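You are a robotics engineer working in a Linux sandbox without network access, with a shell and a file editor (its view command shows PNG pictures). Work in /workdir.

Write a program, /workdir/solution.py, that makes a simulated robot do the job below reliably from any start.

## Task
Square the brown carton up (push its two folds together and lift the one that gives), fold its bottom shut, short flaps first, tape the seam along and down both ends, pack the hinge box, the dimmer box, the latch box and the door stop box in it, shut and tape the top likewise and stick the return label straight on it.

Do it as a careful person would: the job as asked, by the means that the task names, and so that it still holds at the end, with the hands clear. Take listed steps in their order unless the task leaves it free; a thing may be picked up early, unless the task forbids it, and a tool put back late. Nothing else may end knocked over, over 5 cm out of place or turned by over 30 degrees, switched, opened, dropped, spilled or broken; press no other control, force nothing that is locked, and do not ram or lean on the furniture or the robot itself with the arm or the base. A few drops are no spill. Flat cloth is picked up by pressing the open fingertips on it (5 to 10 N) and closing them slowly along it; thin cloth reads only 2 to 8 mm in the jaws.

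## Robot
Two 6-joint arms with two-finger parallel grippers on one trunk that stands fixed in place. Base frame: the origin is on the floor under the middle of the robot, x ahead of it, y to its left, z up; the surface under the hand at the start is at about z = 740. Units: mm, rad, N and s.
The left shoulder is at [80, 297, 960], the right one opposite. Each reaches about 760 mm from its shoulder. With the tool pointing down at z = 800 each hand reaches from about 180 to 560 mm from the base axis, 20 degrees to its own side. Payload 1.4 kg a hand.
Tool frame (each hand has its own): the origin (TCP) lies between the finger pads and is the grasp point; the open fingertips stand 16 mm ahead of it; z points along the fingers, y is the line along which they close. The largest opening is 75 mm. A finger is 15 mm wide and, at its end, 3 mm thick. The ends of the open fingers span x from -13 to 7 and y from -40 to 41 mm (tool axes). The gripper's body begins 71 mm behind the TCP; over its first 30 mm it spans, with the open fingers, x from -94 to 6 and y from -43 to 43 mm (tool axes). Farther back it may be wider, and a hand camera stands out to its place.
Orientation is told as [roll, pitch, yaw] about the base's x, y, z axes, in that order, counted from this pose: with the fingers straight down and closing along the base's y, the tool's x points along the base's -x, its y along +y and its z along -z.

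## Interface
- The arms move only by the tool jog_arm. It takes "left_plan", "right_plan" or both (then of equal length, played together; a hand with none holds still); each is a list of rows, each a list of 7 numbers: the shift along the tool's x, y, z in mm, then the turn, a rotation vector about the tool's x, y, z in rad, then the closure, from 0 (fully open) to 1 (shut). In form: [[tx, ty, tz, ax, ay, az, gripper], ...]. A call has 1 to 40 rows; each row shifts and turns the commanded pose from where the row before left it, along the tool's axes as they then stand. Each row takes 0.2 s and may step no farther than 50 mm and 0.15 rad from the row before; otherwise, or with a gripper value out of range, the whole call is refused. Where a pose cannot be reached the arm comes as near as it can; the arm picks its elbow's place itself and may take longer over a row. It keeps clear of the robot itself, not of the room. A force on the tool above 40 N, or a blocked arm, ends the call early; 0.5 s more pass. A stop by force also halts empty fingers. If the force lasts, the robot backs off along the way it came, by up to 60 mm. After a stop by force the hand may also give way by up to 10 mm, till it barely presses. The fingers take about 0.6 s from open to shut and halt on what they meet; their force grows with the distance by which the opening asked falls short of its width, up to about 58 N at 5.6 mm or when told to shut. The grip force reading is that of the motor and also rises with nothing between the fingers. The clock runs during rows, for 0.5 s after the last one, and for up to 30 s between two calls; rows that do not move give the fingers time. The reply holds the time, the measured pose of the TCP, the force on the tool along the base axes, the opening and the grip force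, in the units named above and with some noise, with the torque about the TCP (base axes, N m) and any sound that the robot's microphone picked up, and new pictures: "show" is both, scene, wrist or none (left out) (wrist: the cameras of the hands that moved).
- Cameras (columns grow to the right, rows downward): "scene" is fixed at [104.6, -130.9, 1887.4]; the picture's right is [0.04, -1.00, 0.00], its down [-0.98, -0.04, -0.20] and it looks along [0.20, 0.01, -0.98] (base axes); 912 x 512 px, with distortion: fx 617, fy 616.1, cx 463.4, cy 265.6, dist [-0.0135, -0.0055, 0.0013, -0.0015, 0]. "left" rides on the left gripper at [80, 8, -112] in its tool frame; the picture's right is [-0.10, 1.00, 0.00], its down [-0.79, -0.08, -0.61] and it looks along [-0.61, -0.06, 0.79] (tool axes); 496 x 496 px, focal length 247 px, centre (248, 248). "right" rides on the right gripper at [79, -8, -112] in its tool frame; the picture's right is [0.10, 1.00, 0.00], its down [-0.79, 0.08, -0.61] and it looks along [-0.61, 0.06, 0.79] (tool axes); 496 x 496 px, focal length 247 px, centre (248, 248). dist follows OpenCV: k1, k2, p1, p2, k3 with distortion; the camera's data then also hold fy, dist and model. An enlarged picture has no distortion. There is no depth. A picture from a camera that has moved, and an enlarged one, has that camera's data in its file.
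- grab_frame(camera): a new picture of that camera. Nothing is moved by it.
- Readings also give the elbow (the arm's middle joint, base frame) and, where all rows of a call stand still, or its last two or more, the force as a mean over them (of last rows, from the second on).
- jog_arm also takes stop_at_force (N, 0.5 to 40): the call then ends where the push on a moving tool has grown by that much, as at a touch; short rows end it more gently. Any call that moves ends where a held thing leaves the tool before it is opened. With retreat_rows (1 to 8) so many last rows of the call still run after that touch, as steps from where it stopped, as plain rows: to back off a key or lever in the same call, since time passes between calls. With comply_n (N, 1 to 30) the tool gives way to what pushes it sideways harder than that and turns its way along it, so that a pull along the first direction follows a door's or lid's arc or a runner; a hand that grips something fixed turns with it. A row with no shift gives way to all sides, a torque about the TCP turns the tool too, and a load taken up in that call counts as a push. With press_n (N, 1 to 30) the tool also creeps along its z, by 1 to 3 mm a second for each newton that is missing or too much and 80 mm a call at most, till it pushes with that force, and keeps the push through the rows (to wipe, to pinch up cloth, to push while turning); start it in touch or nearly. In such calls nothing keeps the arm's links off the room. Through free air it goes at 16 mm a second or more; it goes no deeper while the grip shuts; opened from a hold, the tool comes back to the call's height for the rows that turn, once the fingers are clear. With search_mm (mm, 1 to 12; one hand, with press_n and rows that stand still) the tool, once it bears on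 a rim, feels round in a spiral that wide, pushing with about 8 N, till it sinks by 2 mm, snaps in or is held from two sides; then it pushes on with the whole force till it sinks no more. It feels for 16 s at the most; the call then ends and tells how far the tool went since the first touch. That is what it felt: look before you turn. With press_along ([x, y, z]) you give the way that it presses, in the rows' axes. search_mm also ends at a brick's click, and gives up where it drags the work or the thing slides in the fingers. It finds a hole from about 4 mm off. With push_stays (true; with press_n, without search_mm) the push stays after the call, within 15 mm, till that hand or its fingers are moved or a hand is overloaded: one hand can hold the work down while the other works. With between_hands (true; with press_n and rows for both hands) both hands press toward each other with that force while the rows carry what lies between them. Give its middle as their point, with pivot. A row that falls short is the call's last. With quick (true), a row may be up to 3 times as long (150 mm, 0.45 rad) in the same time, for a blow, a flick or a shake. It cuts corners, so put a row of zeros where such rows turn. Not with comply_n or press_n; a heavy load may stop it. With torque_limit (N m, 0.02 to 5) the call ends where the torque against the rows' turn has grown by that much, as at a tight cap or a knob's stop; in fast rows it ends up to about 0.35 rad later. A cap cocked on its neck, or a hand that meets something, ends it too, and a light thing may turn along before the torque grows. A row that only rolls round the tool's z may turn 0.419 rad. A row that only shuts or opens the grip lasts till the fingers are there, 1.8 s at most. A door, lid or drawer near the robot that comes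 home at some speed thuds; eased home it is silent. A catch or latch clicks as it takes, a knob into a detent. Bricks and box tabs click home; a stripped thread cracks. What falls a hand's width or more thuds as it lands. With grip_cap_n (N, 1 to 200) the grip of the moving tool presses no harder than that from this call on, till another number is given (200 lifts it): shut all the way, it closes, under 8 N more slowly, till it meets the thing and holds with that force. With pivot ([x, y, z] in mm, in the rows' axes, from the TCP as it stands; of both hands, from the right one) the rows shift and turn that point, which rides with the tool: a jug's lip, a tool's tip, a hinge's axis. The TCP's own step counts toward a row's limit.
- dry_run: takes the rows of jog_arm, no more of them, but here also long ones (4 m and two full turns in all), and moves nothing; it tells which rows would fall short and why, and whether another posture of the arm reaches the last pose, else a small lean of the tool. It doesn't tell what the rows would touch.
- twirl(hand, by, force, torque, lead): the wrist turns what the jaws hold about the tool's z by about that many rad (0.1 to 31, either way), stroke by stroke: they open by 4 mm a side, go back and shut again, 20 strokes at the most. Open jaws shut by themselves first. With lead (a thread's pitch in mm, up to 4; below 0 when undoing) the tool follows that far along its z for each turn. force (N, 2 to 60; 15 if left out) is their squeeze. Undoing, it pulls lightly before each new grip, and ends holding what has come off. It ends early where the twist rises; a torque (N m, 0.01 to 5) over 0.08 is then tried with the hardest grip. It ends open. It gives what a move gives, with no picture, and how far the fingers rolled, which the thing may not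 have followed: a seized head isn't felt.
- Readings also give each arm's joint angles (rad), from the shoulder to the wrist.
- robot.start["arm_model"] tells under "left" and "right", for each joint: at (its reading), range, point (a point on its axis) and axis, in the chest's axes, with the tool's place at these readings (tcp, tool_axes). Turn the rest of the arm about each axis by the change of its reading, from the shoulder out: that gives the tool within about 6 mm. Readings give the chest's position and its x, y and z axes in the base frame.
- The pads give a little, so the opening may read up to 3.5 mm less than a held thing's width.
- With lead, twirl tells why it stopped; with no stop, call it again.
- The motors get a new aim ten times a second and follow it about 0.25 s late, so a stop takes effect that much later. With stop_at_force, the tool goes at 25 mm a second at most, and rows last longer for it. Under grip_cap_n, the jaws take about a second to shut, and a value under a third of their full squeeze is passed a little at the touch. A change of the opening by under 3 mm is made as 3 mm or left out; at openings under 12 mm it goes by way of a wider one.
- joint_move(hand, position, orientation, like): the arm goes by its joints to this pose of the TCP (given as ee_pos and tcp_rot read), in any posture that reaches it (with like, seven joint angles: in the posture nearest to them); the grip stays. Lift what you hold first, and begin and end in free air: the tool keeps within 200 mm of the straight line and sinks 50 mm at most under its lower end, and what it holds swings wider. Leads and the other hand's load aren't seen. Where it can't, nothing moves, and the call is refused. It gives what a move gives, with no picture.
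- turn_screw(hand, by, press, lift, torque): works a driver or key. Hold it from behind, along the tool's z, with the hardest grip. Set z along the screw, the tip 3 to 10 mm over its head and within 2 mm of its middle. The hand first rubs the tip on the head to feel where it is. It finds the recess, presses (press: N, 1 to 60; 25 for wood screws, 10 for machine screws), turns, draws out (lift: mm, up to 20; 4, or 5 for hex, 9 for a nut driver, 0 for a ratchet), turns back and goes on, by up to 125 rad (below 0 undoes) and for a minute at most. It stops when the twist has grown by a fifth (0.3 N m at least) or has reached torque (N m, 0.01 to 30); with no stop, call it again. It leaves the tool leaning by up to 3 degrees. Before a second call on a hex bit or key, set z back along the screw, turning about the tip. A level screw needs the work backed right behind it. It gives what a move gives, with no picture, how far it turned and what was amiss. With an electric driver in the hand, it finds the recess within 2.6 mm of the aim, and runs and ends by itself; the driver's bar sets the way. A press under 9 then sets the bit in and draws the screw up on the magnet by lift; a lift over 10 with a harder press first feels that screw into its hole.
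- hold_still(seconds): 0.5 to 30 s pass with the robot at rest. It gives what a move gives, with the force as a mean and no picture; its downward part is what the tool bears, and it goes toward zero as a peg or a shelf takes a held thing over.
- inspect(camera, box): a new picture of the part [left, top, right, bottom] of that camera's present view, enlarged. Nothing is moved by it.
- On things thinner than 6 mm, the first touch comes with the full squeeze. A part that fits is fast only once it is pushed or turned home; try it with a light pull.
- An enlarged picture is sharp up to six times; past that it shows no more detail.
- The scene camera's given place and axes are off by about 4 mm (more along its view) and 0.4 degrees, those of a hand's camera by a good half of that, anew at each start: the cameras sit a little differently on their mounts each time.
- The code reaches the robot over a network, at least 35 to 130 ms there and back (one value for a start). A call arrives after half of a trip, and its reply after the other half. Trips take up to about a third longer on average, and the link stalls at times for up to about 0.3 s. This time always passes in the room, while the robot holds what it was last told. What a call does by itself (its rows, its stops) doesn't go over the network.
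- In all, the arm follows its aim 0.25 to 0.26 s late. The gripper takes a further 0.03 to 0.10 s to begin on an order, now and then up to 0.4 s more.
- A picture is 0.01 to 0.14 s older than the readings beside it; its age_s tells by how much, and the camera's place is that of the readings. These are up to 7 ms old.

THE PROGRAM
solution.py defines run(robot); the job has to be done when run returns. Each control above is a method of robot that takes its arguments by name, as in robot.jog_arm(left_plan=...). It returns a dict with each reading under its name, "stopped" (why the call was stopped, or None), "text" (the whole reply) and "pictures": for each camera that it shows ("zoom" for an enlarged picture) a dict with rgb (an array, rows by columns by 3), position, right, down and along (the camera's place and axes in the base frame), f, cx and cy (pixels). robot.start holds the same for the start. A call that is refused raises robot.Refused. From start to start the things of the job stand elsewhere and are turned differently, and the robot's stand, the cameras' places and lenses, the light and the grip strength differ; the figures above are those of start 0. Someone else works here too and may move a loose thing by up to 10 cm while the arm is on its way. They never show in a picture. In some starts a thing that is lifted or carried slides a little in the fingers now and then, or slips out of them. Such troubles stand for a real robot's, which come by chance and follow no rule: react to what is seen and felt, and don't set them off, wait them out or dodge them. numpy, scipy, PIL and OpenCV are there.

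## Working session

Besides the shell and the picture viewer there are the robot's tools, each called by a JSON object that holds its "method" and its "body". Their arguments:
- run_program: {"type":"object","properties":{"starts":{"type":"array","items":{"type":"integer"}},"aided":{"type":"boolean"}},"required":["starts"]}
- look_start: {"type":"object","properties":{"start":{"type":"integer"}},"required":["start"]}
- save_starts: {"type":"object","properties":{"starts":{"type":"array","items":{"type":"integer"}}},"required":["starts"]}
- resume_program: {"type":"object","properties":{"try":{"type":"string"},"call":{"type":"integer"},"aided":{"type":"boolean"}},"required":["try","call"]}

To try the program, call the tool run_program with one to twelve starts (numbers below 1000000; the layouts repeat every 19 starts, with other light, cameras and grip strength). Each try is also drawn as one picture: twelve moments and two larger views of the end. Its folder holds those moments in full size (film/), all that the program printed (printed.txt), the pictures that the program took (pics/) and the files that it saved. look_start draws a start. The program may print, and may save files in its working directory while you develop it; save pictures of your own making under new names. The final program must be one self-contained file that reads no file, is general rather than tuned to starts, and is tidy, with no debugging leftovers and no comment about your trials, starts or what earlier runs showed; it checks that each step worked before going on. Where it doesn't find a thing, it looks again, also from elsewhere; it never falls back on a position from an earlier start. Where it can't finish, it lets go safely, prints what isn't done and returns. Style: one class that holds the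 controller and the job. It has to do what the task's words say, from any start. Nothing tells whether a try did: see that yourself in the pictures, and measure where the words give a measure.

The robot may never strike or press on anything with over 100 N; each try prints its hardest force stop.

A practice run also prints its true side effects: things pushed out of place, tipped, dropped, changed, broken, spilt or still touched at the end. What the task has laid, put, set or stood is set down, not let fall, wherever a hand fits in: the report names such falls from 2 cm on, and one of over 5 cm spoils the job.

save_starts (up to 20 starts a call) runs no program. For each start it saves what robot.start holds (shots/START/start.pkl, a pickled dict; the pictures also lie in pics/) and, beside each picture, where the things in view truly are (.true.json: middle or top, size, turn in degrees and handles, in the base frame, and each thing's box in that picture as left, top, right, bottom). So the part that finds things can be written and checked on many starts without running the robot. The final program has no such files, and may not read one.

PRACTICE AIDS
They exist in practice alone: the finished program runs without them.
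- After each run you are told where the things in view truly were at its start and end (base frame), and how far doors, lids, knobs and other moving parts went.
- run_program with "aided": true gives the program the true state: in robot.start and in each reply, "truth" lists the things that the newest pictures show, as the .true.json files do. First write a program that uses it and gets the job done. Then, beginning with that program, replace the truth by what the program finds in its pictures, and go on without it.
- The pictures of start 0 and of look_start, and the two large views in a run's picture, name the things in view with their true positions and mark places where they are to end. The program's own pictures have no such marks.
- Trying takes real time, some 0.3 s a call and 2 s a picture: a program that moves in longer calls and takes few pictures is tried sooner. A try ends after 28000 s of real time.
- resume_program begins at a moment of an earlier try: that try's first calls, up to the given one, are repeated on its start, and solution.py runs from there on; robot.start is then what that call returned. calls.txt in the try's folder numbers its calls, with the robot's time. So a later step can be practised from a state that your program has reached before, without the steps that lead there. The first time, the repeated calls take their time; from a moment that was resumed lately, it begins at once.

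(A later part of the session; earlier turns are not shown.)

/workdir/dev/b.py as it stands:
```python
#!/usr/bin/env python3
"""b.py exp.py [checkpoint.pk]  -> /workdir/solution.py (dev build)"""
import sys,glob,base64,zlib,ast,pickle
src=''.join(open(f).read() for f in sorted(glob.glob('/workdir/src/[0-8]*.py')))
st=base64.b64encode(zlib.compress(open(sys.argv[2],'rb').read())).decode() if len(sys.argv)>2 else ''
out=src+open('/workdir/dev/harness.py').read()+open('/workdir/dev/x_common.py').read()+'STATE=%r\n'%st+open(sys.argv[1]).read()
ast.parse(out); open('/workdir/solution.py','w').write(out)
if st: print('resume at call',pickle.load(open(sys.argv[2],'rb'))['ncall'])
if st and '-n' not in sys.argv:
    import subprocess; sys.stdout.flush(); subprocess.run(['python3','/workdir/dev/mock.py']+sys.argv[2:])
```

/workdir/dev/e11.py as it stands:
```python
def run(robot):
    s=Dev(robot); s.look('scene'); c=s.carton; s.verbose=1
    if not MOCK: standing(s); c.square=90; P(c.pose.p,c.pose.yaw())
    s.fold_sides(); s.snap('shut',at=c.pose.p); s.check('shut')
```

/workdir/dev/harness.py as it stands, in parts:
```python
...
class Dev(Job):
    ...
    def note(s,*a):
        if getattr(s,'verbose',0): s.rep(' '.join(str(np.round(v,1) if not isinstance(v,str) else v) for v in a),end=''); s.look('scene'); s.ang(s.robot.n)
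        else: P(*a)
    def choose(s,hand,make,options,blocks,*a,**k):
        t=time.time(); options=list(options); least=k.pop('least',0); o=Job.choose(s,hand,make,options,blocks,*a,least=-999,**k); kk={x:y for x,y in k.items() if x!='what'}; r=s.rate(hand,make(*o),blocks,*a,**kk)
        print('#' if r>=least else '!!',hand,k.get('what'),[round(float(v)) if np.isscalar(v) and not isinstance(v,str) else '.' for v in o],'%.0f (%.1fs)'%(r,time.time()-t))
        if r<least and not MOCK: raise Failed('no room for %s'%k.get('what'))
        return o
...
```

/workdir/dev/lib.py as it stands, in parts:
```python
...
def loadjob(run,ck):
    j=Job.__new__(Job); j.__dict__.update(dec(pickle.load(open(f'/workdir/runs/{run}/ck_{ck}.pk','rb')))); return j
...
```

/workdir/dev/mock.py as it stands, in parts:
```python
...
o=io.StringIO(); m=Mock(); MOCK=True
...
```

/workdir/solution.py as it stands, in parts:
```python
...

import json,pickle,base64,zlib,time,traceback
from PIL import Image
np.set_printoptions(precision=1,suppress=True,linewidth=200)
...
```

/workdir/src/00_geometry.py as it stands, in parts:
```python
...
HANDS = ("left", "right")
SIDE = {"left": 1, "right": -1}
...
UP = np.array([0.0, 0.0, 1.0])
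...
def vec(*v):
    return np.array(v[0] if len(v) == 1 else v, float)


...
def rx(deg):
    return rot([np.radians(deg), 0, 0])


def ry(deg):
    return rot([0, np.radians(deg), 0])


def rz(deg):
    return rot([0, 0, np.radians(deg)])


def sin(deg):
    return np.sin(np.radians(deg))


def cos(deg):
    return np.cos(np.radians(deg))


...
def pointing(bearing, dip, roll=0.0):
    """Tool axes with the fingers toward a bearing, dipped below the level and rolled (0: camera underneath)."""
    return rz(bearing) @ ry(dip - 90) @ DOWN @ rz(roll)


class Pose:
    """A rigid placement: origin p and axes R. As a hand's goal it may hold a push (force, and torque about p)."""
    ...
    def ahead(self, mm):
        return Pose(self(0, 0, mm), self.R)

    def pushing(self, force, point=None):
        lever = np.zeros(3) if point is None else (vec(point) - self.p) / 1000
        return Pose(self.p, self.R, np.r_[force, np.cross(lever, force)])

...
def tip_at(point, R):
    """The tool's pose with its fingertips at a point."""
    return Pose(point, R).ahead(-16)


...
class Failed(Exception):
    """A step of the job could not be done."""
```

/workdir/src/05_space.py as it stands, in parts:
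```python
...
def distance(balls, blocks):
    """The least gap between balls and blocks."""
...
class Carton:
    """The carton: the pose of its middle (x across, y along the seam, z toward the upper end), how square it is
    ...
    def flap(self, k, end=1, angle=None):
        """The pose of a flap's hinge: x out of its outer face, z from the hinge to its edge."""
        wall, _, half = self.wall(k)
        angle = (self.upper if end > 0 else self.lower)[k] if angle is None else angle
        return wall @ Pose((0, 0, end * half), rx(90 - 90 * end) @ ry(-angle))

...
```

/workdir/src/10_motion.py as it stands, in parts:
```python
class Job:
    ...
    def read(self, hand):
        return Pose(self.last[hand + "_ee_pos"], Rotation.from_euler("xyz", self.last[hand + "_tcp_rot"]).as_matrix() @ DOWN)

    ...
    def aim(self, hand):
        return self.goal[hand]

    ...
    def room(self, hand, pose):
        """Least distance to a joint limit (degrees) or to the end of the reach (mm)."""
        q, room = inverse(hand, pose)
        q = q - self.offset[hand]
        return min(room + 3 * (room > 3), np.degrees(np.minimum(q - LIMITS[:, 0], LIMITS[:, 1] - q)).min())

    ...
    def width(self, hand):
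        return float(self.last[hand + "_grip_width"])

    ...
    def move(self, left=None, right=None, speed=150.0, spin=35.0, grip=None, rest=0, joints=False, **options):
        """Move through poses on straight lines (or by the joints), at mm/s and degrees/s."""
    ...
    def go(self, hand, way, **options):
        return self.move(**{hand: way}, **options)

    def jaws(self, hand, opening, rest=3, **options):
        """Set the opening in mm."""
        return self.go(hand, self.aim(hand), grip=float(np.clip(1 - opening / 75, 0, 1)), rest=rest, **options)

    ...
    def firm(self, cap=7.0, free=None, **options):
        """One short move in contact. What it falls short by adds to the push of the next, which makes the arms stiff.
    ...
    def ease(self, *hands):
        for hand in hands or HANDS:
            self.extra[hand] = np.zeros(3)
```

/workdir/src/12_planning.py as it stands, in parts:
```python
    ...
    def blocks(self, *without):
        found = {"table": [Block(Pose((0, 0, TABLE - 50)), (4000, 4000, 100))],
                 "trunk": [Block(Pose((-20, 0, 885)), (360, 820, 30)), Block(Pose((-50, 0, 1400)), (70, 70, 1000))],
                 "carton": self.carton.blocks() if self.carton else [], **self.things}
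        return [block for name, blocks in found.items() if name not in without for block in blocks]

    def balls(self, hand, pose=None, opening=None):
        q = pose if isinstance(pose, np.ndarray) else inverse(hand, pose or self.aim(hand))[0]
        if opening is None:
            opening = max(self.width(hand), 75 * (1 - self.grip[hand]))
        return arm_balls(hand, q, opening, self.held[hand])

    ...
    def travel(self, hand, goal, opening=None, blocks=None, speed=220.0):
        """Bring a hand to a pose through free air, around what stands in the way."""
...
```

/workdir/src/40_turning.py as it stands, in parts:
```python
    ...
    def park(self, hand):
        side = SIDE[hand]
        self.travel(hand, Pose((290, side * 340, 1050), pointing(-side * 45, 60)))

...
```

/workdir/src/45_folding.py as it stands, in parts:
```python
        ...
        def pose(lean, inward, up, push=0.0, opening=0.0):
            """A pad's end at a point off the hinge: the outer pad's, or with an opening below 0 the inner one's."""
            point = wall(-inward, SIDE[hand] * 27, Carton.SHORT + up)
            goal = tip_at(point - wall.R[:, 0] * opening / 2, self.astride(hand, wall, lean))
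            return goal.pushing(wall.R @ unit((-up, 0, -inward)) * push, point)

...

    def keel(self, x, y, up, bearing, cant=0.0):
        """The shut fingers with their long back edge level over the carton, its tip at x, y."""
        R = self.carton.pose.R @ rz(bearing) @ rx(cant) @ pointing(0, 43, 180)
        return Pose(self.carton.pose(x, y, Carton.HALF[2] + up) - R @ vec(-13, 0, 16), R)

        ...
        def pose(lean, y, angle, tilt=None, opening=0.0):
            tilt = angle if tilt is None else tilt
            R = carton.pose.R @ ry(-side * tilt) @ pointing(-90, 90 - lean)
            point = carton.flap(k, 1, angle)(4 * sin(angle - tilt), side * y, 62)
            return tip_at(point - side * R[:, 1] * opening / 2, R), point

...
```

View /tmp/m.png

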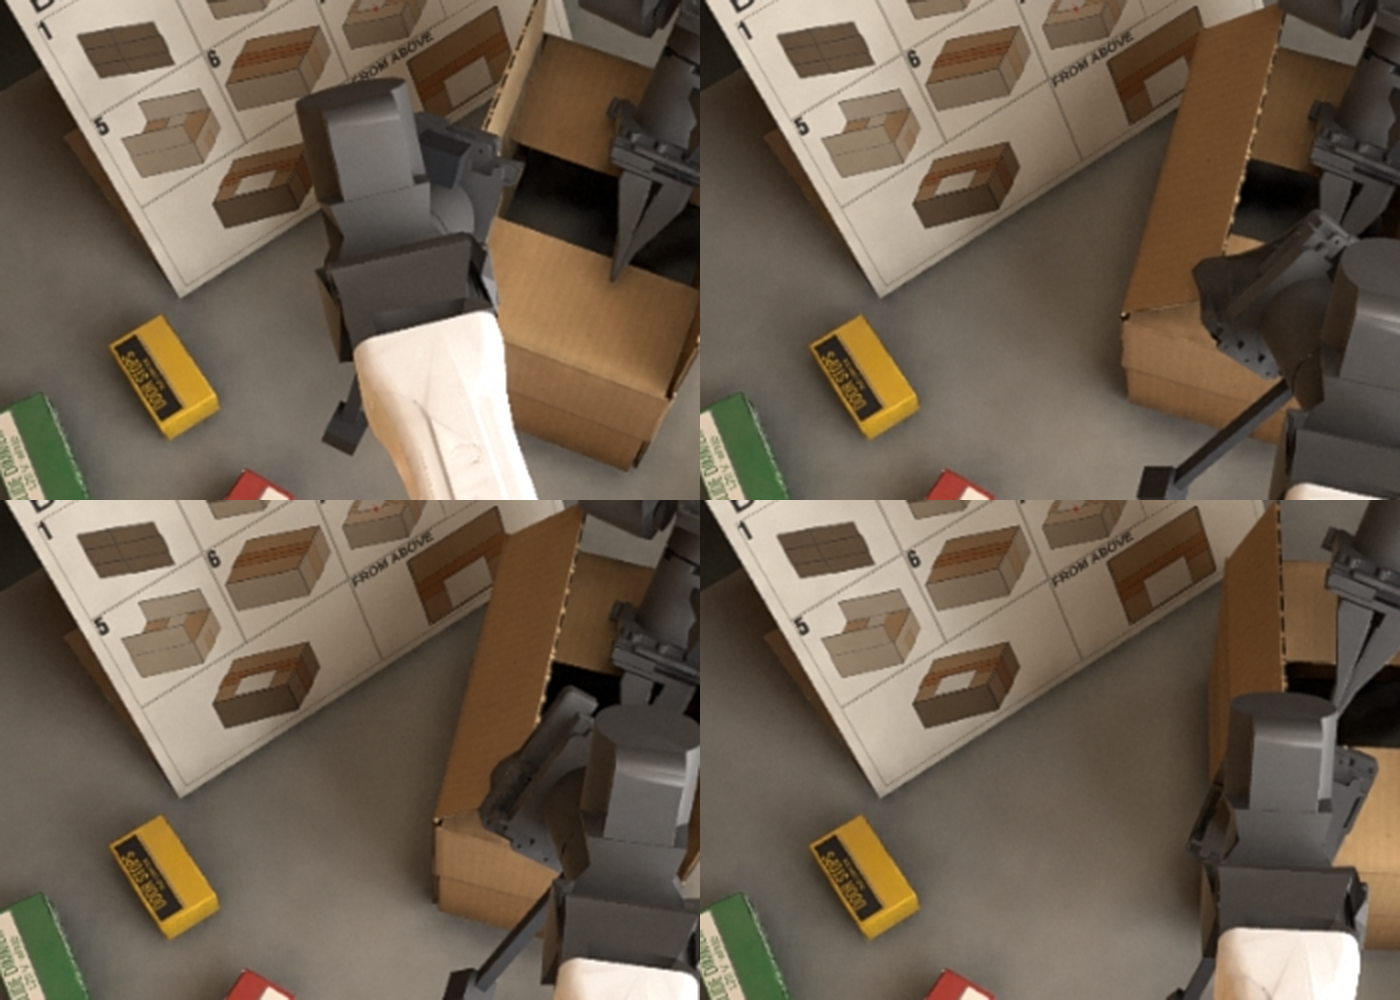

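View /workdir/runs/041_start8/film.png

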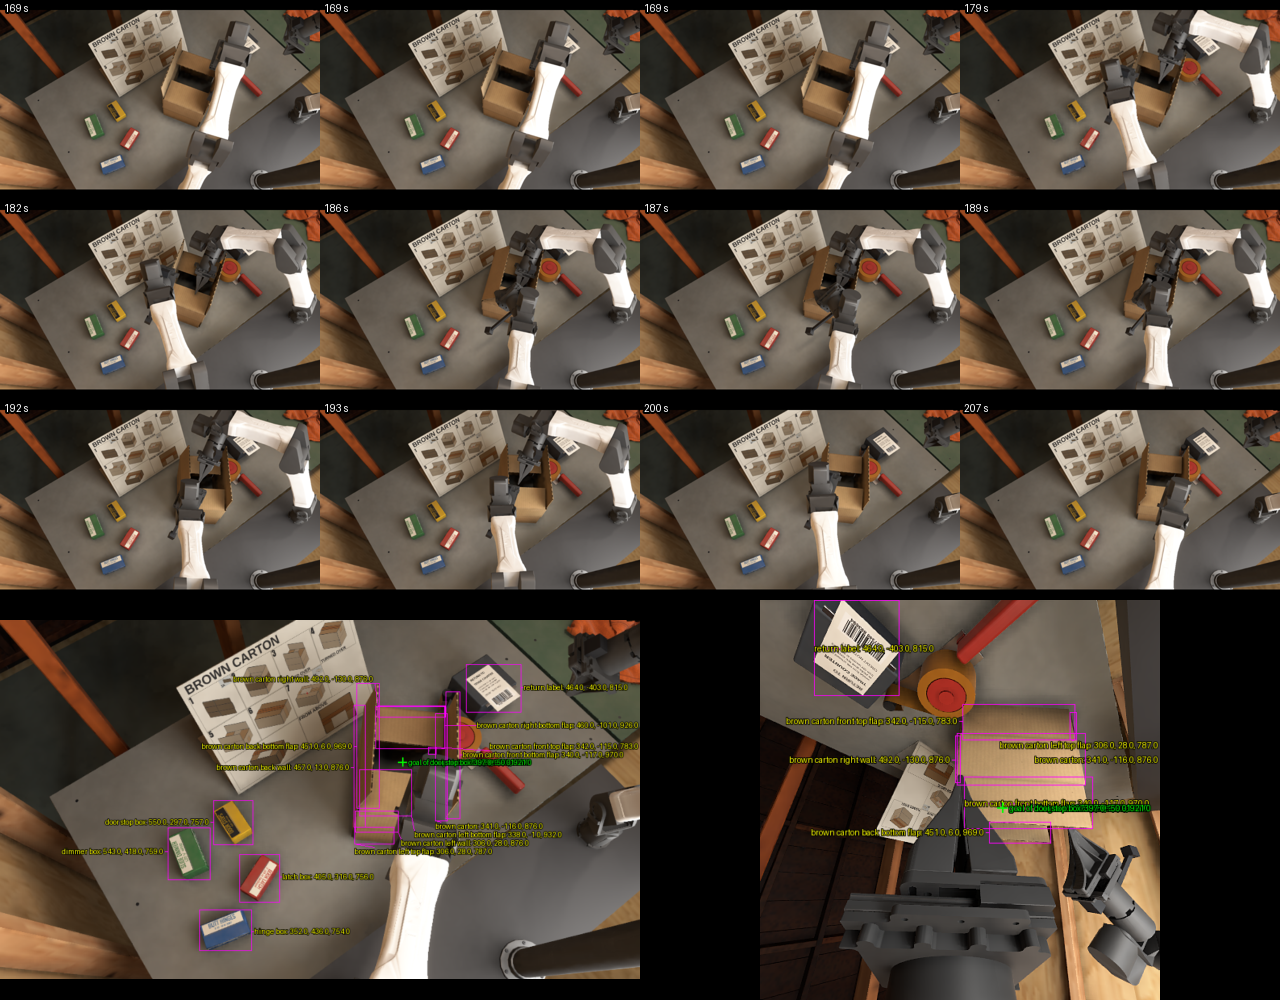

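```bash
cd /workdir && python3 - <<'E'
p='src/45_folding.py'; s=open(p).read()
s=s[:s.index('    def keel(self')]+'''    def keel(self, point, bearing, slope=0.0, back=0.0, cant=0.0):
        """The shut fingers with their long back edge laid on a point, that far back from their tip, which slopes down."""
        frame = Pose(point, self.carton.pose.R @ rz(bearing) @ ry(slope))
        R = frame.R @ rx(cant) @ pointing(0, 50, 180)
        return Pose(frame(back, 0, 0) - R @ vec(-8, 0, 16), R)

    def plough(self, k, y, bearing, angle, push=0.0):
        """The left hand bearing down on a long flap's edge, on a slope that leads the flap inward."""
        side, t = 1 - 2 * (k % 2), angle / 90
        edge = self.carton.flap(k, 1, angle)(2, side * y, Carton.FLAP)
        return self.keel(edge, bearing, side * 22 * (1 - t), 55 - side * 20 * (1 - 2 * t)).pushing(-push * UP, edge)

    def fold_side(self, k, other):
        def way(*option):
            return [self.plough(k, *option, 0) + 30 * UP] + [self.plough(k, *option, a) for a in (0, 30, 55)]

        option = self.choose("left", way, product((90, 100), (0, -10, 10, -20, 20)), self.blocks("carton"), 0, other, enough=6,
                             what="folding a long flap")
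        self.travel("left", way(*option)[0], 0)
        yield
        for angle in (0, 15, 30, 45, 60, 75, 90):
            self.firm(left=self.plough(k, *option, angle, min(5, angle / 4)), cap=4)
            self.note("down", angle)
            if angle == 60:
                yield
        self.ease()
        self.carton.upper[k] = 44

    def fold_sides(self):
        tip = self.carton.pose(-22, 52, Carton.SHORT - 1)
        cant, = self.choose("right", lambda cant: [self.keel(tip + up * UP, 90, cant=cant) for up in (100, 0)], product((0, -8, -14)),
                            self.blocks("carton") + self.carton.blocks()[6:8], 0, enough=4, least=-8, what="the short flaps")
        keel = self.keel(tip, 90, cant=cant)
        work = self.fold_side(2, self.balls("right", keel, 0))
        self.park("left")
        self.travel("right", keel + 100 * UP, 0)
        self.go("right", keel + 15 * UP, speed=70)
        for _ in range(2):
            self.firm(right=keel.pushing(-3 * UP, keel(-50, 0, -20)))
        self.note("keel")
        next(work)
        next(work)
        self.go("right", [keel + 15 * UP, keel + 95 * UP - 30 * self.carton.pose.R[:, 1]])
        next(work, None)
        self.park("right")
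        self.go("left", self.aim("left").ahead(0) + 80 * UP, speed=70)
        self.note("rel")
        for _ in self.fold_side(3, None):
            pass
'''
open(p,'w').write(s)
E
python3 dev/b.py dev/e11.py runs/037_start8/ck_shifted.pk
```

```text
resume at call 145
# right the short flaps [-8] 3 (0.0s)
!! left folding a long flap [100, -20] -32 (0.0s)
  !! room left -16.1 call 153
  !! room left -16.1 call 154
  !! room left -15.2 call 156
  !! room left -11.9 call 158
  !! room left -9.4 call 160
  !! room left -7.5 call 162
  !! room right -1.3 call 164
  !! room left -6.4 call 165
  !! room left -6.6 call 167
  !! room right -0.7 call 169
  !! room left -6.6 call 170
# left folding a long flap [90, -10] 6 (0.0s)
mock: 37 s
```

```bash
cd /workdir && cat dev/lib.py | head -40; cat > /tmp/a.py <<'E'
exec(open('/workdir/dev/lib.py').read())
s=loadjob('/workdir/runs/037_start8/ck_shifted.pk')
for z in (876,792):
  for yaw in (35,45):
    s.carton.pose=Pose((420,-20,z),rz(yaw))
    for h,k,y in (('left',2,90),('left',3,90),('left',2,0),('right',2,-60),('right',3,-60)):
        print(z,yaw,h,k,y,[int(min(s.room(h,s.plough(k,y,b,a)) for a in (0,30,60,90))) for b in range(-60,61,15)])
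E
python3 /tmp/a.py
```

```text
import glob,sys,json
exec(''.join(open(f).read() for f in sorted(glob.glob('/workdir/src/[0-8]*.py')))+open('/workdir/dev/harness.py').read())
def loadview(run,n):
    v=View.__new__(View); v.__dict__.update(dec(pickle.load(open(f'/workdir/runs/{run}/v{n:03d}.pk','rb')))); v.rgb=cv2.imread(f'/workdir/runs/{run}/v{n:03d}.png')[...,::-1].copy(); return v
def loadtruth(run,n): return {t['name'].replace('brown carton ',''):t for t in pickle.load(open(f'/workdir/runs/{run}/t{n:03d}.pk','rb')) or []}
def viewlist(run): return sorted(int(f.split('/v')[-1][:-3]) for f in glob.glob(f'/workdir/runs/{run}/v[0-9]*.pk'))
def loadjob(run,ck):
    j=Job.__new__(Job); j.__dict__.update(dec(pickle.load(open(f'/workdir/runs/{run}/ck_{ck}.pk','rb')))); return j
def alltruth(s):
    T={}
    for c in ('scene','left','right'):
        for t in json.load(open(f'/workdir/shots/{s%19}/pics/000_{c}.true.json'))['things']: T[t['name'].replace('brown carton ','')]=t
    return T
def poly(im,v,Pts,col=(0,255,255),closed=True,k=1):
    Pts=vec(Pts)
    if closed: Pts=np.vstack([Pts,Pts[:1]])
    for a,b in zip(Pts[:-1],Pts[1:]):
        Q=a+(b-a)*np.linspace(0,1,12)[:,None]; Q=Q[(Q-v.pose.p)@v.pose.R[:,2]>10]
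        if len(Q)>1: cv2.polylines(im,[np.round((v.project(Q)*k-.5)*16).astype(np.int32)],False,col,1,cv2.LINE_AA,4)
def rect(v,o,ex,ey,xr,yr,sc,grid=None):
    X,Y=np.meshgrid(np.arange(xr[0],xr[1],1/sc),np.arange(yr[1],yr[0],-1/sc))
    im=v.sample(v.project(vec(o)+X[...,None]*vec(ex)+Y[...,None]*vec(ey)))
    if grid:
        g=im.copy()
        for x in range(int(np.ceil(xr[0]/grid)*grid),int(xr[1]),grid):
            u=int((x-xr[0])*sc); cv2.line(g,(u,0),(u,g.shape[0]),(0,255,255),1); cv2.putText(im,str(x),(u+2,12),0,.35,(255,255,0),1)
        for y in range(int(np.ceil(yr[0]/grid)*grid),int(yr[1]),grid):
            w=int((yr[1]-y)*sc); cv2.line(g,(0,w),(g.shape[1],w),(0,255,255),1); cv2.putText(im,str(y),(2,w-2),0,.35,(255,255,0),1)
        im=cv2.addWeighted(im,.75,g,.25,0)
    return im
def save(im,f='/tmp/m.png'): Image.fromarray(im).save(f)
def tile(ims,cols,w=None):
    if w: ims=[cv2.resize(i,(w,int(i.shape[0]*w/i.shape[1])),interpolation=cv2.INTER_AREA) for i in ims]
    h=max(i.shape[0] for i in ims);w=max(i.shape[1] for i in ims)
    ims=[np.pad(i,((0,h-i.shape[0]),(0,w-i.shape[1]),(0,0))) for i in ims]; ims+=[ims[0]*0]*(-len(ims)%cols)
    save(np.vstack([np.hstack(ims[i:i+cols]) for i in range(0,len(ims),cols)]))Traceback (most recent call last):
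  File "/tmp/a.py", line 2, in <module>
    s=loadjob('/workdir/runs/037_start8/ck_shifted.pk')
TypeError: loadjob() missing 1 required positional argument: 'ck'
```

```bash
cd /workdir && sed -i "s#loadjob('/workdir/runs/037_start8/ck_shifted.pk')#loadjob('037_start8','shifted')#" /tmp/a.py && python3 /tmp/a.py
```

```text
876 35 left 2 90 [-59, -43, -26, -10, 7, 0, -11, -28, -35]
876 35 left 3 90 [-47, -31, -12, 10, -7, -30, -49, -64, -66]
876 35 left 2 0 [-54, -38, -22, -10, -21, -40, -58, -75, -90]
876 35 right 2 -60 [-40, -27, -42, -56, -57, -43, -29, -32, -49]
876 35 right 3 -60 [-13, -34, -48, -60, -58, -47, -34, -14, 14]
876 45 left 2 90 [-47, -30, -13, 2, 4, -3, -12, -23, -38]
876 45 left 3 90 [-34, -16, 6, -3, -30, -58, -63, -65, -67]
876 45 left 2 0 [-44, -28, -11, -13, -20, -39, -56, -72, -85]
876 45 right 2 -60 [-38, -37, -52, -65, -49, -34, -32, -48, -66]
876 45 right 3 -60 [-31, -46, -58, -66, -49, -37, -20, 7, 10]
792 35 left 2 90 [-59, -43, -26, -10, 8, 19, 10, 2, -6]
792 35 left 3 90 [-47, -31, -12, 10, 9, -13, -30, -44, -58]
792 35 left 2 0 [-54, -38, -22, -5, 8, -10, -23, -42, -57]
792 35 right 2 -60 [-9, -27, -42, -56, -57, -43, -29, -12, -13]
792 35 right 3 -60 [-13, -34, -48, -60, -58, -47, -34, -14, 14]
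792 45 left 2 90 [-47, -30, -13, 2, 21, 15, 6, -2, -10]
792 45 left 3 90 [-34, -16, 6, 13, -12, -32, -54, -57, -59]
792 45 left 2 0 [-44, -28, -11, 6, 5, -13, -21, -38, -52]
792 45 right 2 -60 [-21, -37, -52, -65, -49, -34, -18, -12, -31]
792 45 right 3 -60 [-31, -46, -58, -66, -49, -37, -20, 7, 27]
```

```bash
cd /workdir && python3 - <<'E'
p='src/45_folding.py'; s=open(p).read()
s=s.replace("def plough(self, k, y, bearing, angle","def plough(self, k, y, cant, bearing, angle").replace("55 - side * 20 * (1 - 2 * t))","55 - side * 20 * (1 - 2 * t), cant)").replace("product((90, 100), (0, -10, 10, -20, 20))","product((90, 100), (-20, -30, -40), (0, -10, 10, -20, 20))")
open(p,'w').write(s)
E
python3 dev/b.py dev/e11.py runs/037_start8/ck_shifted.pk
```

```text
resume at call 145
# right the short flaps [-8] 3 (0.0s)
# left folding a long flap [90, -30, -10] 6 (0.0s)
  !! room right -1.3 call 164
  !! room right -0.7 call 169
# left folding a long flap [90, -20, 0] 6 (0.0s)
mock: 36 s
```

{"method": "resume_program", "body": {"try": "037_start8", "call": 145, "aided": true}}

```text
start 8: the program ran to its end; ended at 210 s after 43 calls; force stops 0; side effects: returns front bottom is still touched; picture: runs/042_start8/film.png
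truly, at the start (base frame, mm): brown carton middle [353.0, 120.0, 742.0], turned -89.0 degrees; hinge box middle [352.0, 436.0, 754.0], turned -103.0 degrees; brown carton inside top [308.0, 119.0, 828.0], turned -89.0 degrees; dimmer box middle [543.0, 418.0, 759.0], turned -9.0 degrees; latch box middle [405.0, 316.0, 756.0], turned 115.0 degrees; door stop box middle [550.0, 297.0, 757.0], turned -1.0 degrees; return label middle [464.0, -403.0, 815.0], turned -89.0 degrees; brown carton back bottom flap middle [262.0, -52.0, 752.0], turned to 0.0 degrees (shut 90.0, open 0.0); brown carton back wall middle [356.0, -50.0, 752.0], turned to 178.0 degrees (shut 90.0, open 0.0); brown carton front bottom flap middle [259.0, 118.0, 742.0], turned to 0.0 degrees (shut 90.0, open 0.0); brown carton left bottom flap middle [262.0, 153.0, 749.0], turned to 0.0 degrees (shut 90.0, open 0.0); brown carton back top flap middle [450.0, -48.0, 752.0], turned to 0.0 degrees (shut 90.0, open 0.0); brown carton left wall middle [352.0, 155.0, 749.0], turned to 2.0 degrees (shut 90.0, open 0.0); brown carton front top flap middle [447.0, 122.0, 742.0], turned to 0.0 degrees (shut 90.0, open 0.0); brown carton left top flap middle [442.0, 157.0, 749.0], turned to 0.0 degrees (shut 90.0, open 0.0); red tape gun middle [379.0, -271.0, 769.0], turned 3.0 degrees
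truly, at the end (base frame, mm): brown carton middle [390.0, -93.0, 873.0], turned -53.0 degrees; hinge box middle [352.0, 436.0, 754.0], turned -103.0 degrees; brown carton inside top [459.0, -40.0, 918.0], turned -53.0 degrees; dimmer box middle [543.0, 418.0, 759.0], turned -9.0 degrees; latch box middle [405.0, 316.0, 756.0], turned 115.0 degrees; door stop box middle [550.0, 297.0, 757.0], turned -1.0 degrees; return label middle [464.0, -403.0, 815.0], turned -89.0 degrees; brown carton left bottom flap middle [411.0, 23.0, 928.0], turned to 78.9 degrees (shut 90.0, open 0.0); brown carton back bottom flap middle [527.0, 11.0, 967.0], turned to 1.9 degrees (shut 90.0, open 0.0); brown carton left wall middle [385.0, 57.0, 873.0], turned to 89.8 degrees (shut 90.0, open 0.0); brown carton front bottom flap middle [396.0, -88.0, 965.0], turned to 11.8 degrees (shut 90.0, open 0.0); brown carton back wall middle [528.0, 12.0, 873.0], turned to 90.2 degrees (shut 90.0, open 0.0); brown carton right bottom flap middle [507.0, -104.0, 929.0], turned to 77.2 degrees (shut 90.0, open 0.0); brown carton left top flap middle [384.0, 59.0, 783.0], turned to -2.5 degrees (shut 90.0, open 0.0); brown carton back top flap middle [519.0, 5.0, 781.0], turned to 16.8 degrees (shut 90.0, open 0.0); brown carton right wall middle [533.0, -137.0, 873.0], turned to 89.8 degrees (shut 90.0, open 0.0)
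truly, parts that move: brown carton back bottom flap turns from 90 (shut) to 0 (open) degrees: 0 at the start, -5.6 to 11.1 on the way, 1.9 at the end; brown carton back wall turns from 90 (shut) to 0 (open) degrees: 178 at the start, 90.2 to 178 on the way, 90.2 at the end; brown carton front bottom flap turns from 90 (shut) to 0 (open) degrees: 0 at the start, -0.6 to 11.8 on the way, 11.8 at the end; brown carton left bottom flap turns from 90 (shut) to 0 (open) degrees: 0 at the start, 0 to 94 on the way, 78.9 at the end; brown carton back top flap turns from 90 (shut) to 0 (open) degrees: 0 at the start, -1.1 to 18.4 on the way, 16.8 at the end; brown carton left wall turns from 90 (shut) to 0 (open) degrees: 2 at the start, 2 to 89.8 on the way, 89.8 at the end; brown carton front top flap turns from 90 (shut) to 0 (open) degrees: 0 at the start, -1 to 1.9 on the way, -1 at the end; brown carton left top flap turns from 90 (shut) to 0 (open) degrees: 0 at the start, -2.5 to 0 on the way, -2.5 at the end
[418.5 -18.5 876. ] 34.9
# right the short flaps [-8] 3 (0.0s)
keel |l e(1,-3,-3) P(0,0,0) w40 |r e(0,-1,-3) P(0,0,-3) w0   153 Bbf=-5 lbf=94 lw=87 rbf=97 (345,-66,876) -55.0
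# left folding a long flap [90, -30, -10] 6 (0.0s)
down 0 |l e(1,-1,5) P(0,0,0) w0 |r e(0,-1,-4) P(0,0,-3) w0   156 Bbf=-5 lbf=94 lw=87 rbf=97 (345,-66,876) -55.0
down 15 |l e(6,6,3) P(0,0,-4) w0 |r e(-1,-2,-4) P(0,0,-3) w0   158 Bbf=-4 lbf=94 lw=87 rbf=97 (344,-66,876) -55.0
down 30 |l e(8,9,12) P(-1,-1,-6) w0 |r e(-2,-2,-4) P(0,0,-3) w0   160 lbf=94 lw=87 rbf=97 (343,-67,876) -55.0
down 45 |l e(8,10,24) P(-1,-2,-7) w0 |r e(-2,-2,-4) P(0,0,-3) w0   162 Bbf=7 lbf=94 lw=87 rbf=97 (343,-67,876) -55.0
down 60 |l e(14,13,40) P(0,-2,-8) w0 |r e(-2,-2,-4) P(0,0,-3) w0   164 Bbf=8 lbf=94 lw=87 rbf=96 (343,-68,876) -55.0
  !! room right -0.7 call 165
down 75 |l e(21,-2,57) P(1,-2,-8) w0 |r e(2,2,1) P(0,0,0) w0   167 Bbf=11 lbf=81 lw=87 rbf=90 (351,-83,876) -56.0
down 90 |l e(24,2,73) P(1,-1,-9) w0 |r e(2,2,1) P(0,0,0) w0   169 Bbf=8 lbf=78 lw=87 rbf=87 (355,-81,876) -56.0
  !! room right -0.1 call 170
rel |l e(0,0,2) P(0,0,0) w0 |r e(0,0,-1) P(0,0,0) w0   172 lbf=78 lw=88 rbf=76 (336,-90,876) -54.0
# left folding a long flap [90, -20, 0] 6 (0.0s)
down 0 |l e(2,0,11) P(0,0,0) w0 |r e(0,0,-1) P(0,0,0) w0   175 lbf=78 lw=88 rbf=76 (337,-89,876) -54.0
down 15 |l e(-2,-4,10) P(0,0,-5) w0 |r e(0,0,-1) P(0,0,0) w0   177 fbf=5 lbf=78 lw=88 rbf=76 (340,-88,876) -54.0
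down 30 |l e(-2,-4,15) P(1,1,-8) w0 |r e(0,0,-1) P(0,0,0) w0   179 Btf=5 fbf=11 lbf=78 lw=89 rbf=76 (345,-86,876) -55.0
down 45 |l e(-1,-3,27) P(2,1,-8) w0 |r e(0,0,-1) P(0,0,0) w0   181 Btf=13 fbf=11 lbf=78 lw=89 rbf=76 (355,-79,875) -55.0
down 60 |l e(4,-5,42) P(2,1,-8) w0 |r e(0,0,-1) P(0,0,0) w0   183 Btf=18 fbf=11 lbf=78 lw=89 rbf=77 (367,-77,873) -54.0
down 75 |l e(12,-11,57) P(2,1,-8) w0 |r e(0,0,-1) P(0,0,0) w0   185 Btf=18 fbf=11 lbf=78 lw=89 rbf=77 (380,-83,873) -53.0
down 90 |l e(20,-17,75) P(2,1,-9) w0 |r e(0,0,-1) P(0,0,0) w0   187 Btf=16 fbf=11 lbf=78 ltf=-2 lw=89 rbf=77 (390,-93,873) -53.0
CK shut call 188 t=210
```

View /workdir/runs/042_start8/film.png

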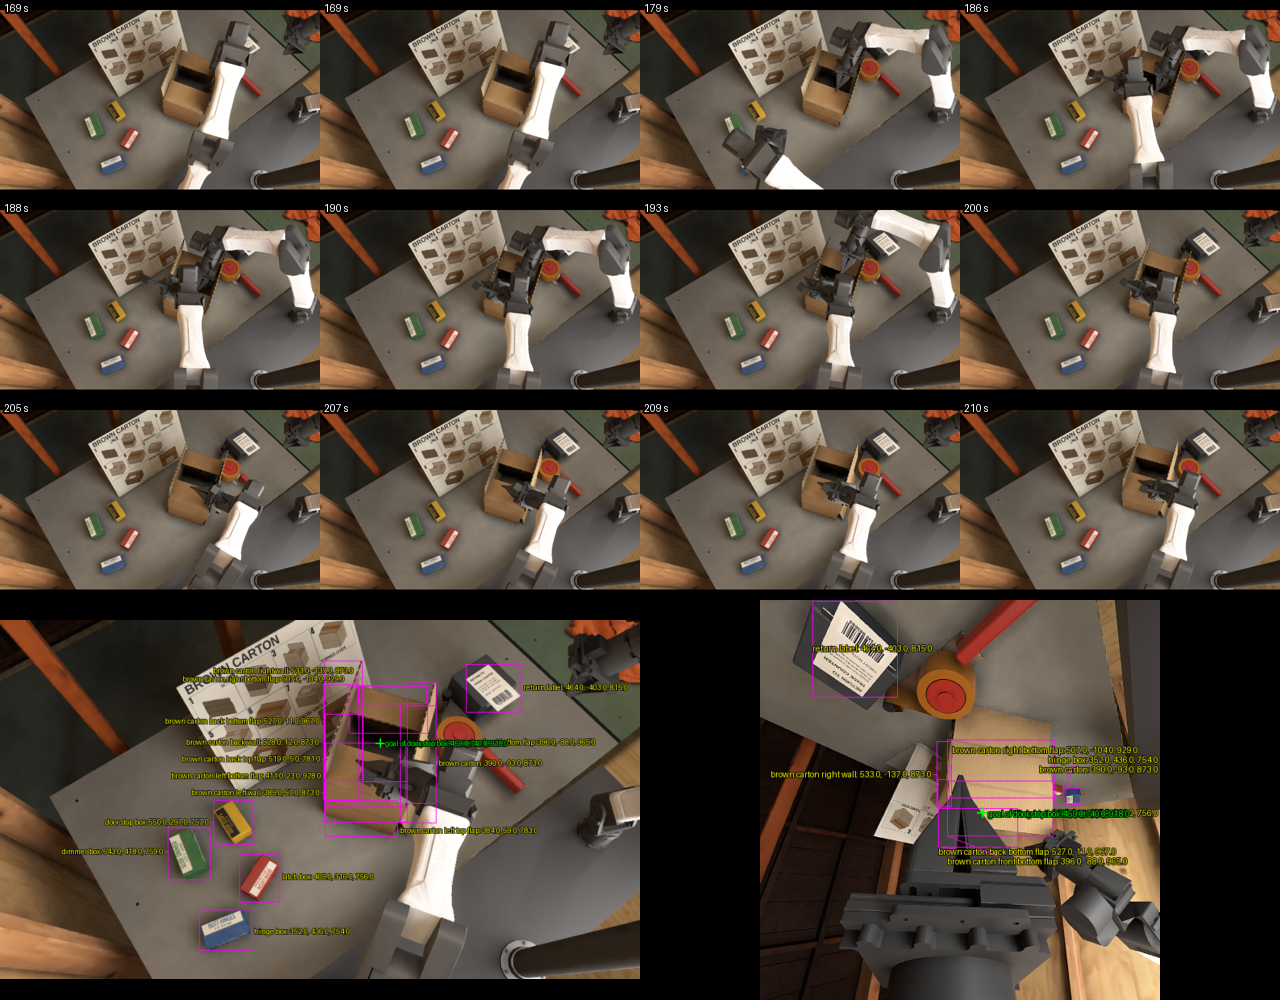

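```bash
cd /workdir && python3 - <<'E'
p='src/45_folding.py'; s=open(p).read()
s=s[:s.index('    def keel(self')]+'''    def keel(self, cant):
        """The shut right fingers with their long back edge level on both short flaps."""
        R = self.carton.pose.R @ rz(90) @ rx(cant) @ pointing(0, 50, 180)
        return Pose(self.carton.pose(-22, 52, Carton.SHORT + 1) - R @ vec(-8, 0, 16), R)

    def take_side(self, hand, k, other):
        """Pinch a long flap by its end. Returns the hand's pose as a function of the flap's angle."""
        carton, side, end = self.carton, 1 - 2 * (k % 2), SIDE[hand]

        def pose(lean, angle):
            R = carton.pose.R @ ry(-side * angle) @ pointing(-90 * end, 90 - lean)
            return Pose(carton.flap(k, 1, angle)(0, side * end * 106, 70), R).ahead(-6)

        def way(lean):
            return [pose(lean, 0).ahead(-45) + 10 * UP] + [pose(lean, a) for a in (0, 25, 50, 78)]

        lean, = self.choose(hand, way, product((62, 56, 50, 68)), self.blocks("carton"), 10, other, enough=6, what="a long flap")
        before, grasp = way(lean)[:2]
        self.travel(hand, before, 45)
        self.go(hand, grasp, speed=70)
        self.jaws(hand, 0, grip_cap_n=200)
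        if self.width(hand) < 1.0:
            raise Failed("a long flap was missed")
        return lambda angle: pose(lean, angle).pushing(-5 * UP)

    def pin(self, y, lean=25):
        """The left hand's open fingertips on both long flaps, either side of the seam."""
        return tip_at(self.carton.pose(0, y, Carton.HALF[2] + 3), self.carton.pose.R @ pointing(-90, 90 - lean))

    def fold_sides(self):
        carton = self.carton
        cant, = self.choose("right", lambda cant: [self.keel(cant) + up * UP for up in (100, 0)], product((0, -8, -14)),
                            self.blocks("carton") + carton.blocks()[6:8], 0, enough=4, least=-8, what="the short flaps")
        keel = self.keel(cant)
        far = self.take_side("left", 2, None)
        self.travel("right", keel + 100 * UP, 0)
        self.go("right", [keel + 15 * UP, keel.pushing(-3 * UP, keel(-50, 0, -20))], speed=70)
        self.note("keel")
        self.go("left", [far(a) for a in range(0, 56, 5)], speed=60, spin=25)
        self.note("far")
        self.go("right", [keel + 15 * UP, keel + 95 * UP])
        self.go("left", [far(a) for a in (62, 70, 78)], speed=60, spin=25)
        self.note("far")
        carton.upper[2] = 78
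        near = self.take_side("right", 3, self.balls("left"))
        self.go("right", [near(a) for a in range(0, 79, 6)], speed=60, spin=30)
        self.note("near")
        self.go("left", far(70).ahead(0), grip=1 - 16 / 75, rest=2)
        self.go("left", far(60).ahead(0) + 45 * carton.pose.R[:, 1], speed=70)
        self.note("out")
        carton.upper[2:] = 30, 78
        self.travel("left", self.pin(85) + 100 * UP + 30 * carton.pose.R[:, 0], 75)
        for angle in (30, 45, 60, 75, 90):
            self.firm(left=(self.pin(85) + carton.pose.R @ vec(49 - 55 * sin(angle), 0, 55 * cos(angle))).pushing(-min(6, angle / 5 - 6) * UP))
            self.note("pin", angle)
        self.ease()
        self.move(left=self.pin(85).pushing(-10 * UP), right=near(84).ahead(0), grip={"right": 1 - 12 / 75}, rest=2)
        self.go("right", near(84).ahead(0) - 45 * carton.pose.R[:, 1], speed=70)
        self.go("left", self.pin(85).pushing(-16 * UP))
        carton.upper[2:] = 90
        self.note("pinned")
'''
open(p,'w').write(s)
E
python3 dev/b.py dev/e11.py runs/037_start8/ck_shifted.pk
```

```text
resume at call 145
# right the short flaps [-8] 2 (0.0s)
# left a long flap [62] 6 (0.0s)
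!! right a long flap [68] -123 (0.0s)
  !! room right -67.3 call 158
  !! room right -59.1 call 159
  !! room right -51.5 call 160
  !! room right -122.9 call 161
  !! room right -125.9 call 177
  !! room right -144.7 call 178
mock: 50 s
```

```bash
cd /workdir && cat > /tmp/a.py <<'E'
exec(open('/workdir/dev/lib.py').read())
s=loadjob('037_start8','shifted'); carton=s.carton
for z in (876,792):
  for yaw in (20,35,45):
    s.carton.pose=Pose((420,-20,z),rz(yaw))
    for hand,k,roll in product(HANDS,(2,3),(0,180)):
        side,end=1-2*(k%2),SIDE[hand]
        def pose(lean, angle):
            R = carton.pose.R @ ry(-side * angle) @ pointing(-90 * end, 90 - lean,roll)
            return Pose(carton.flap(k, 1, angle)(0, side * end * 106, 70), R).ahead(-6)
        r=[int(min(s.room(hand,pose(l,a)) for a in (0,30,60,75))) for l in range(30,91,10)]
        c=[int(min(distance(s.balls(hand,pose(l,a),5),s.blocks('carton',*s.things)+[carton.blocks()[4+5-k]]) for a in (0,30,60,75))) for l in range(30,91,10)]
        if max(r)>0: print(z,yaw,hand,k,roll,r,c)
E
python3 /tmp/a.py
```

```text
876 20 left 2 0 [21, 20, 15, 12, 8, 2, -3] [-21, -20, -20, -8, 2, 19, 37]
876 20 left 3 0 [-47, -28, -5, 6, 9, 18, 2] [-21, -20, -20, -8, 2, 19, 37]
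876 35 left 2 0 [24, 28, 20, 14, 7, -2, -10] [-21, -20, -20, -8, 2, 19, 16]
876 35 left 3 0 [0, 10, 12, 19, 21, 6, -6] [-21, -20, -20, -8, 2, 19, 21]
876 45 left 2 0 [14, 21, 27, 19, 9, -1, -11] [-21, -20, -20, -8, 2, 19, 14]
876 45 left 3 0 [12, 15, 23, 25, 13, 0, -10] [-21, -20, -20, -8, 2, 15, 4]
792 20 left 2 0 [11, -1, -11, -18, -23, -26, -27] [-21, -20, -20, -15, -5, 9, 29]
792 20 left 3 0 [-35, -17, 7, 6, 9, 0, -17] [-21, -20, -20, -8, 2, 19, 16]
792 35 left 2 0 [24, 13, -2, -16, -27, -36, -41] [-21, -20, -27, -38, -41, -35, -24]
792 35 left 3 0 [12, 10, 12, 19, -2, -19, -33] [-21, -20, -20, -8, 2, 19, 0]
792 45 left 2 0 [14, 21, 10, -7, -21, -34, -43] [-21, -20, -21, -35, -47, -54, -44]
792 45 left 3 0 [12, 15, 23, 1, -15, -29, -41] [-21, -20, -20, -9, -6, -3, -31]
```

```bash
cd /workdir && python3 - <<'E'
p='src/45_folding.py'; s=open(p).read(); o=open('runs/042_start8/solution.py').read()
s=s[:s.index('    def keel(self')]+o[o.index('    def keel(self'):o.index('\nimport json,pickle')]
s=s.replace('''        return self.keel(edge, bearing, side * 22 * (1 - t), 55 - side * 20 * (1 - 2 * t), cant).pushing(-push * UP, edge)''',
'''        slope = np.interp(angle, (15, 60, 90), (36, 10, 0) if side > 0 else (-36, -14, 0))
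        force = self.carton.pose.R @ ry(slope) @ UP * -push
        return self.keel(edge, bearing, slope, 30 + 25 * t if side > 0 else 65, cant).pushing(force, edge)''')
s=s.replace("min(5, angle / 4)), cap=4)","min(4, angle / 12)), cap=4)").replace("Carton.SHORT - 1","Carton.SHORT + 1")
open(p,'w').write(s)
E
python3 dev/b.py dev/e11.py runs/037_start8/ck_shifted.pk
```

```text
resume at call 145
# right the short flaps [-8] 2 (0.0s)
# left folding a long flap [90, -30, -10] 6 (0.0s)
  !! room right -1.8 call 164
  !! room right -1.1 call 169
# left folding a long flap [90, -20, 0] 6 (0.0s)
mock: 38 s
```

{"method": "resume_program", "body": {"try": "037_start8", "call": 145, "aided": true}}

```text
start 8: the program ran to its end; ended at 211 s after 43 calls; force stops 0; side effects: returns front bottom is still touched; picture: runs/043_start8/film.png
truly, at the start (base frame, mm): brown carton middle [353.0, 120.0, 742.0], turned -89.0 degrees; hinge box middle [352.0, 436.0, 754.0], turned -103.0 degrees; brown carton inside top [308.0, 119.0, 828.0], turned -89.0 degrees; dimmer box middle [543.0, 418.0, 759.0], turned -9.0 degrees; latch box middle [405.0, 316.0, 756.0], turned 115.0 degrees; door stop box middle [550.0, 297.0, 757.0], turned -1.0 degrees; return label middle [464.0, -403.0, 815.0], turned -89.0 degrees; brown carton back bottom flap middle [262.0, -52.0, 752.0], turned to 0.0 degrees (shut 90.0, open 0.0); brown carton back wall middle [356.0, -50.0, 752.0], turned to 178.0 degrees (shut 90.0, open 0.0); brown carton front bottom flap middle [259.0, 118.0, 742.0], turned to 0.0 degrees (shut 90.0, open 0.0); brown carton left bottom flap middle [262.0, 153.0, 749.0], turned to 0.0 degrees (shut 90.0, open 0.0); brown carton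 back top flap middle [450.0, -48.0, 752.0], turned to 0.0 degrees (shut 90.0, open 0.0); brown carton left wall middle [352.0, 155.0, 749.0], turned to 2.0 degrees (shut 90.0, open 0.0); brown carton front top flap middle [447.0, 122.0, 742.0], turned to 0.0 degrees (shut 90.0, open 0.0); brown carton left top flap middle [442.0, 157.0, 749.0], turned to 0.0 degrees (shut 90.0, open 0.0); red tape gun middle [379.0, -271.0, 769.0], turned 3.0 degrees
truly, at the end (base frame, mm): brown carton middle [422.0, -69.0, 875.0], turned -56.0 degrees; hinge box middle [352.0, 436.0, 754.0], turned -103.0 degrees; brown carton inside top [495.0, -20.0, 918.0], turned -56.0 degrees; dimmer box middle [543.0, 418.0, 759.0], turned -9.0 degrees; latch box middle [405.0, 316.0, 756.0], turned 115.0 degrees; door stop box middle [550.0, 297.0, 757.0], turned -1.0 degrees; return label middle [464.0, -403.0, 815.0], turned -89.0 degrees; brown carton left bottom flap middle [451.0, 46.0, 929.0], turned to 78.5 degrees (shut 90.0, open 0.0); brown carton left wall middle [427.0, 81.0, 874.0], turned to 89.8 degrees (shut 90.0, open 0.0); brown carton front bottom flap middle [431.0, -63.0, 968.0], turned to 11.7 degrees (shut 90.0, open 0.0); brown carton back bottom flap middle [563.0, 25.0, 966.0], turned to 8.4 degrees (shut 90.0, open 0.0); brown carton back wall middle [567.0, 27.0, 872.0], turned to 90.2 degrees (shut 90.0, open 0.0); brown carton right bottom flap middle [540.0, -86.0, 930.0], turned to 77.2 degrees (shut 90.0, open 0.0); brown carton left top flap middle [425.0, 81.0, 784.0], turned to -1.7 degrees (shut 90.0, open 0.0); brown carton back top flap middle [555.0, 19.0, 781.0], turned to 17.9 degrees (shut 90.0, open 0.0); brown carton right wall middle [563.0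, -122.0, 874.0], turned to 89.8 degrees (shut 90.0, open 0.0)
truly, parts that move: brown carton back bottom flap turns from 90 (shut) to 0 (open) degrees: 0 at the start, -5.6 to 23.2 on the way, 8.4 at the end; brown carton back wall turns from 90 (shut) to 0 (open) degrees: 178 at the start, 89.9 to 178 on the way, 90.2 at the end; brown carton front bottom flap turns from 90 (shut) to 0 (open) degrees: 0 at the start, -0.6 to 11.7 on the way, 11.7 at the end; brown carton left bottom flap turns from 90 (shut) to 0 (open) degrees: 0 at the start, 0 to 92.1 on the way, 78.5 at the end; brown carton back top flap turns from 90 (shut) to 0 (open) degrees: 0 at the start, -1.1 to 17.9 on the way, 17.9 at the end; brown carton left wall turns from 90 (shut) to 0 (open) degrees: 2 at the start, 2 to 90.1 on the way, 89.8 at the end; brown carton front top flap turns from 90 (shut) to 0 (open) degrees: 0 at the start, -8.8 to 2.7 on the way, -8.7 at the end; brown carton left top flap turns from 90 (shut) to 0 (open) degrees: 0 at the start, -1.7 to 0 on the way, -1.7 at the end
[418.5 -18.5 876. ] 34.9
# right the short flaps [-8] 3 (0.0s)
keel |l e(2,-2,-2) P(0,0,0) w40 |r e(-1,-1,-3) P(0,0,-3) w0   153 Bbf=-5 lbf=91 lw=87 rbf=94 (345,-65,876) -55.0
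# left folding a long flap [90, -30, -10] 6 (0.0s)
down 0 |l e(1,-2,1) P(0,0,0) w0 |r e(-1,-1,-3) P(0,0,-3) w0   156 Bbf=-5 lbf=91 lw=87 rbf=94 (345,-66,876) -55.0
down 15 |l e(5,3,6) P(-1,0,-1) w0 |r e(-1,-3,-3) P(0,0,-3) w0   158 lbf=92 lw=87 rbf=94 (343,-67,876) -55.0
down 30 |l e(7,5,14) P(-1,-1,-3) w0 |r e(-2,-3,-3) P(0,0,-3) w0   160 Bbf=6 ftf=2 lbf=92 lw=87 rbf=94 (341,-69,876) -55.0
down 45 |l e(7,5,23) P(-1,-2,-6) w0 |r e(-2,-3,-3) P(0,0,-3) w0   162 Bbf=15 ftf=2 lbf=92 lw=87 rbf=94 (341,-69,876) -55.0
down 60 |l e(12,9,37) P(0,-2,-8) w0 |r e(-2,-3,-3) P(0,0,-3) w0   164 Bbf=17 ftf=2 lbf=92 lw=87 rbf=94 (342,-70,876) -55.0
  !! room right -1.3 call 165
down 75 |l e(19,-3,53) P(1,-2,-7) w0 |r e(4,3,1) P(0,0,0) w0   167 Bbf=22 lbf=79 lw=87 rbf=91 (349,-80,876) -55.0
down 90 |l e(22,-4,68) P(1,-1,-8) w0 |r e(4,3,1) P(0,0,0) w0   169 Bbf=22 lbf=78 lw=87 rbf=91 (355,-82,876) -55.0
  !! room right -0.6 call 170
rel |l e(0,1,2) P(0,0,0) w0 |r e(-1,-1,-1) P(0,0,0) w0   172 Bbf=8 lbf=78 lw=88 rbf=85 (336,-92,876) -51.0
# left folding a long flap [90, -20, 0] 6 (0.0s)
down 0 |l e(0,0,9) P(0,0,0) w0 |r e(-1,-1,-1) P(0,0,0) w0   175 Bbf=8 lbf=78 lw=89 rbf=78 (341,-91,876) -52.0
down 15 |l e(0,-1,0) P(1,0,-2) w0 |r e(-1,-1,-1) P(0,0,0) w0   177 Bbf=8 lbf=78 lw=89 rbf=76 (357,-84,876) -57.0
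down 30 |l e(-2,-2,7) P(1,1,-3) w0 |r e(-1,-1,-1) P(0,0,0) w0   179 Bbf=8 fbf=5 lbf=78 lw=90 rbf=76 (366,-78,876) -59.0
down 45 |l e(0,-2,17) P(2,1,-5) w0 |r e(-1,-1,-1) P(0,0,0) w0   181 Bbf=8 fbf=11 ftf=-4 lbf=78 lw=89 rbf=76 (377,-72,876) -59.0
down 60 |l e(4,-3,33) P(2,2,-7) w0 |r e(-1,-1,-1) P(0,0,0) w0   183 Bbf=8 fbf=11 ftf=-8 lbf=78 lw=89 rbf=76 (395,-65,876) -57.0
down 75 |l e(8,-7,53) P(2,1,-8) w0 |r e(-1,-1,-1) P(0,0,0) w0   185 Bbf=8 Btf=17 fbf=11 lbf=78 lw=89 rbf=77 (408,-64,875) -56.0
down 90 |l e(18,-15,70) P(2,1,-8) w0 |r e(-1,-1,-1) P(0,0,0) w0   187 Bbf=8 Btf=17 fbf=11 lbf=78 lw=89 rbf=77 (422,-69,875) -56.0
CK shut call 188 t=211
```

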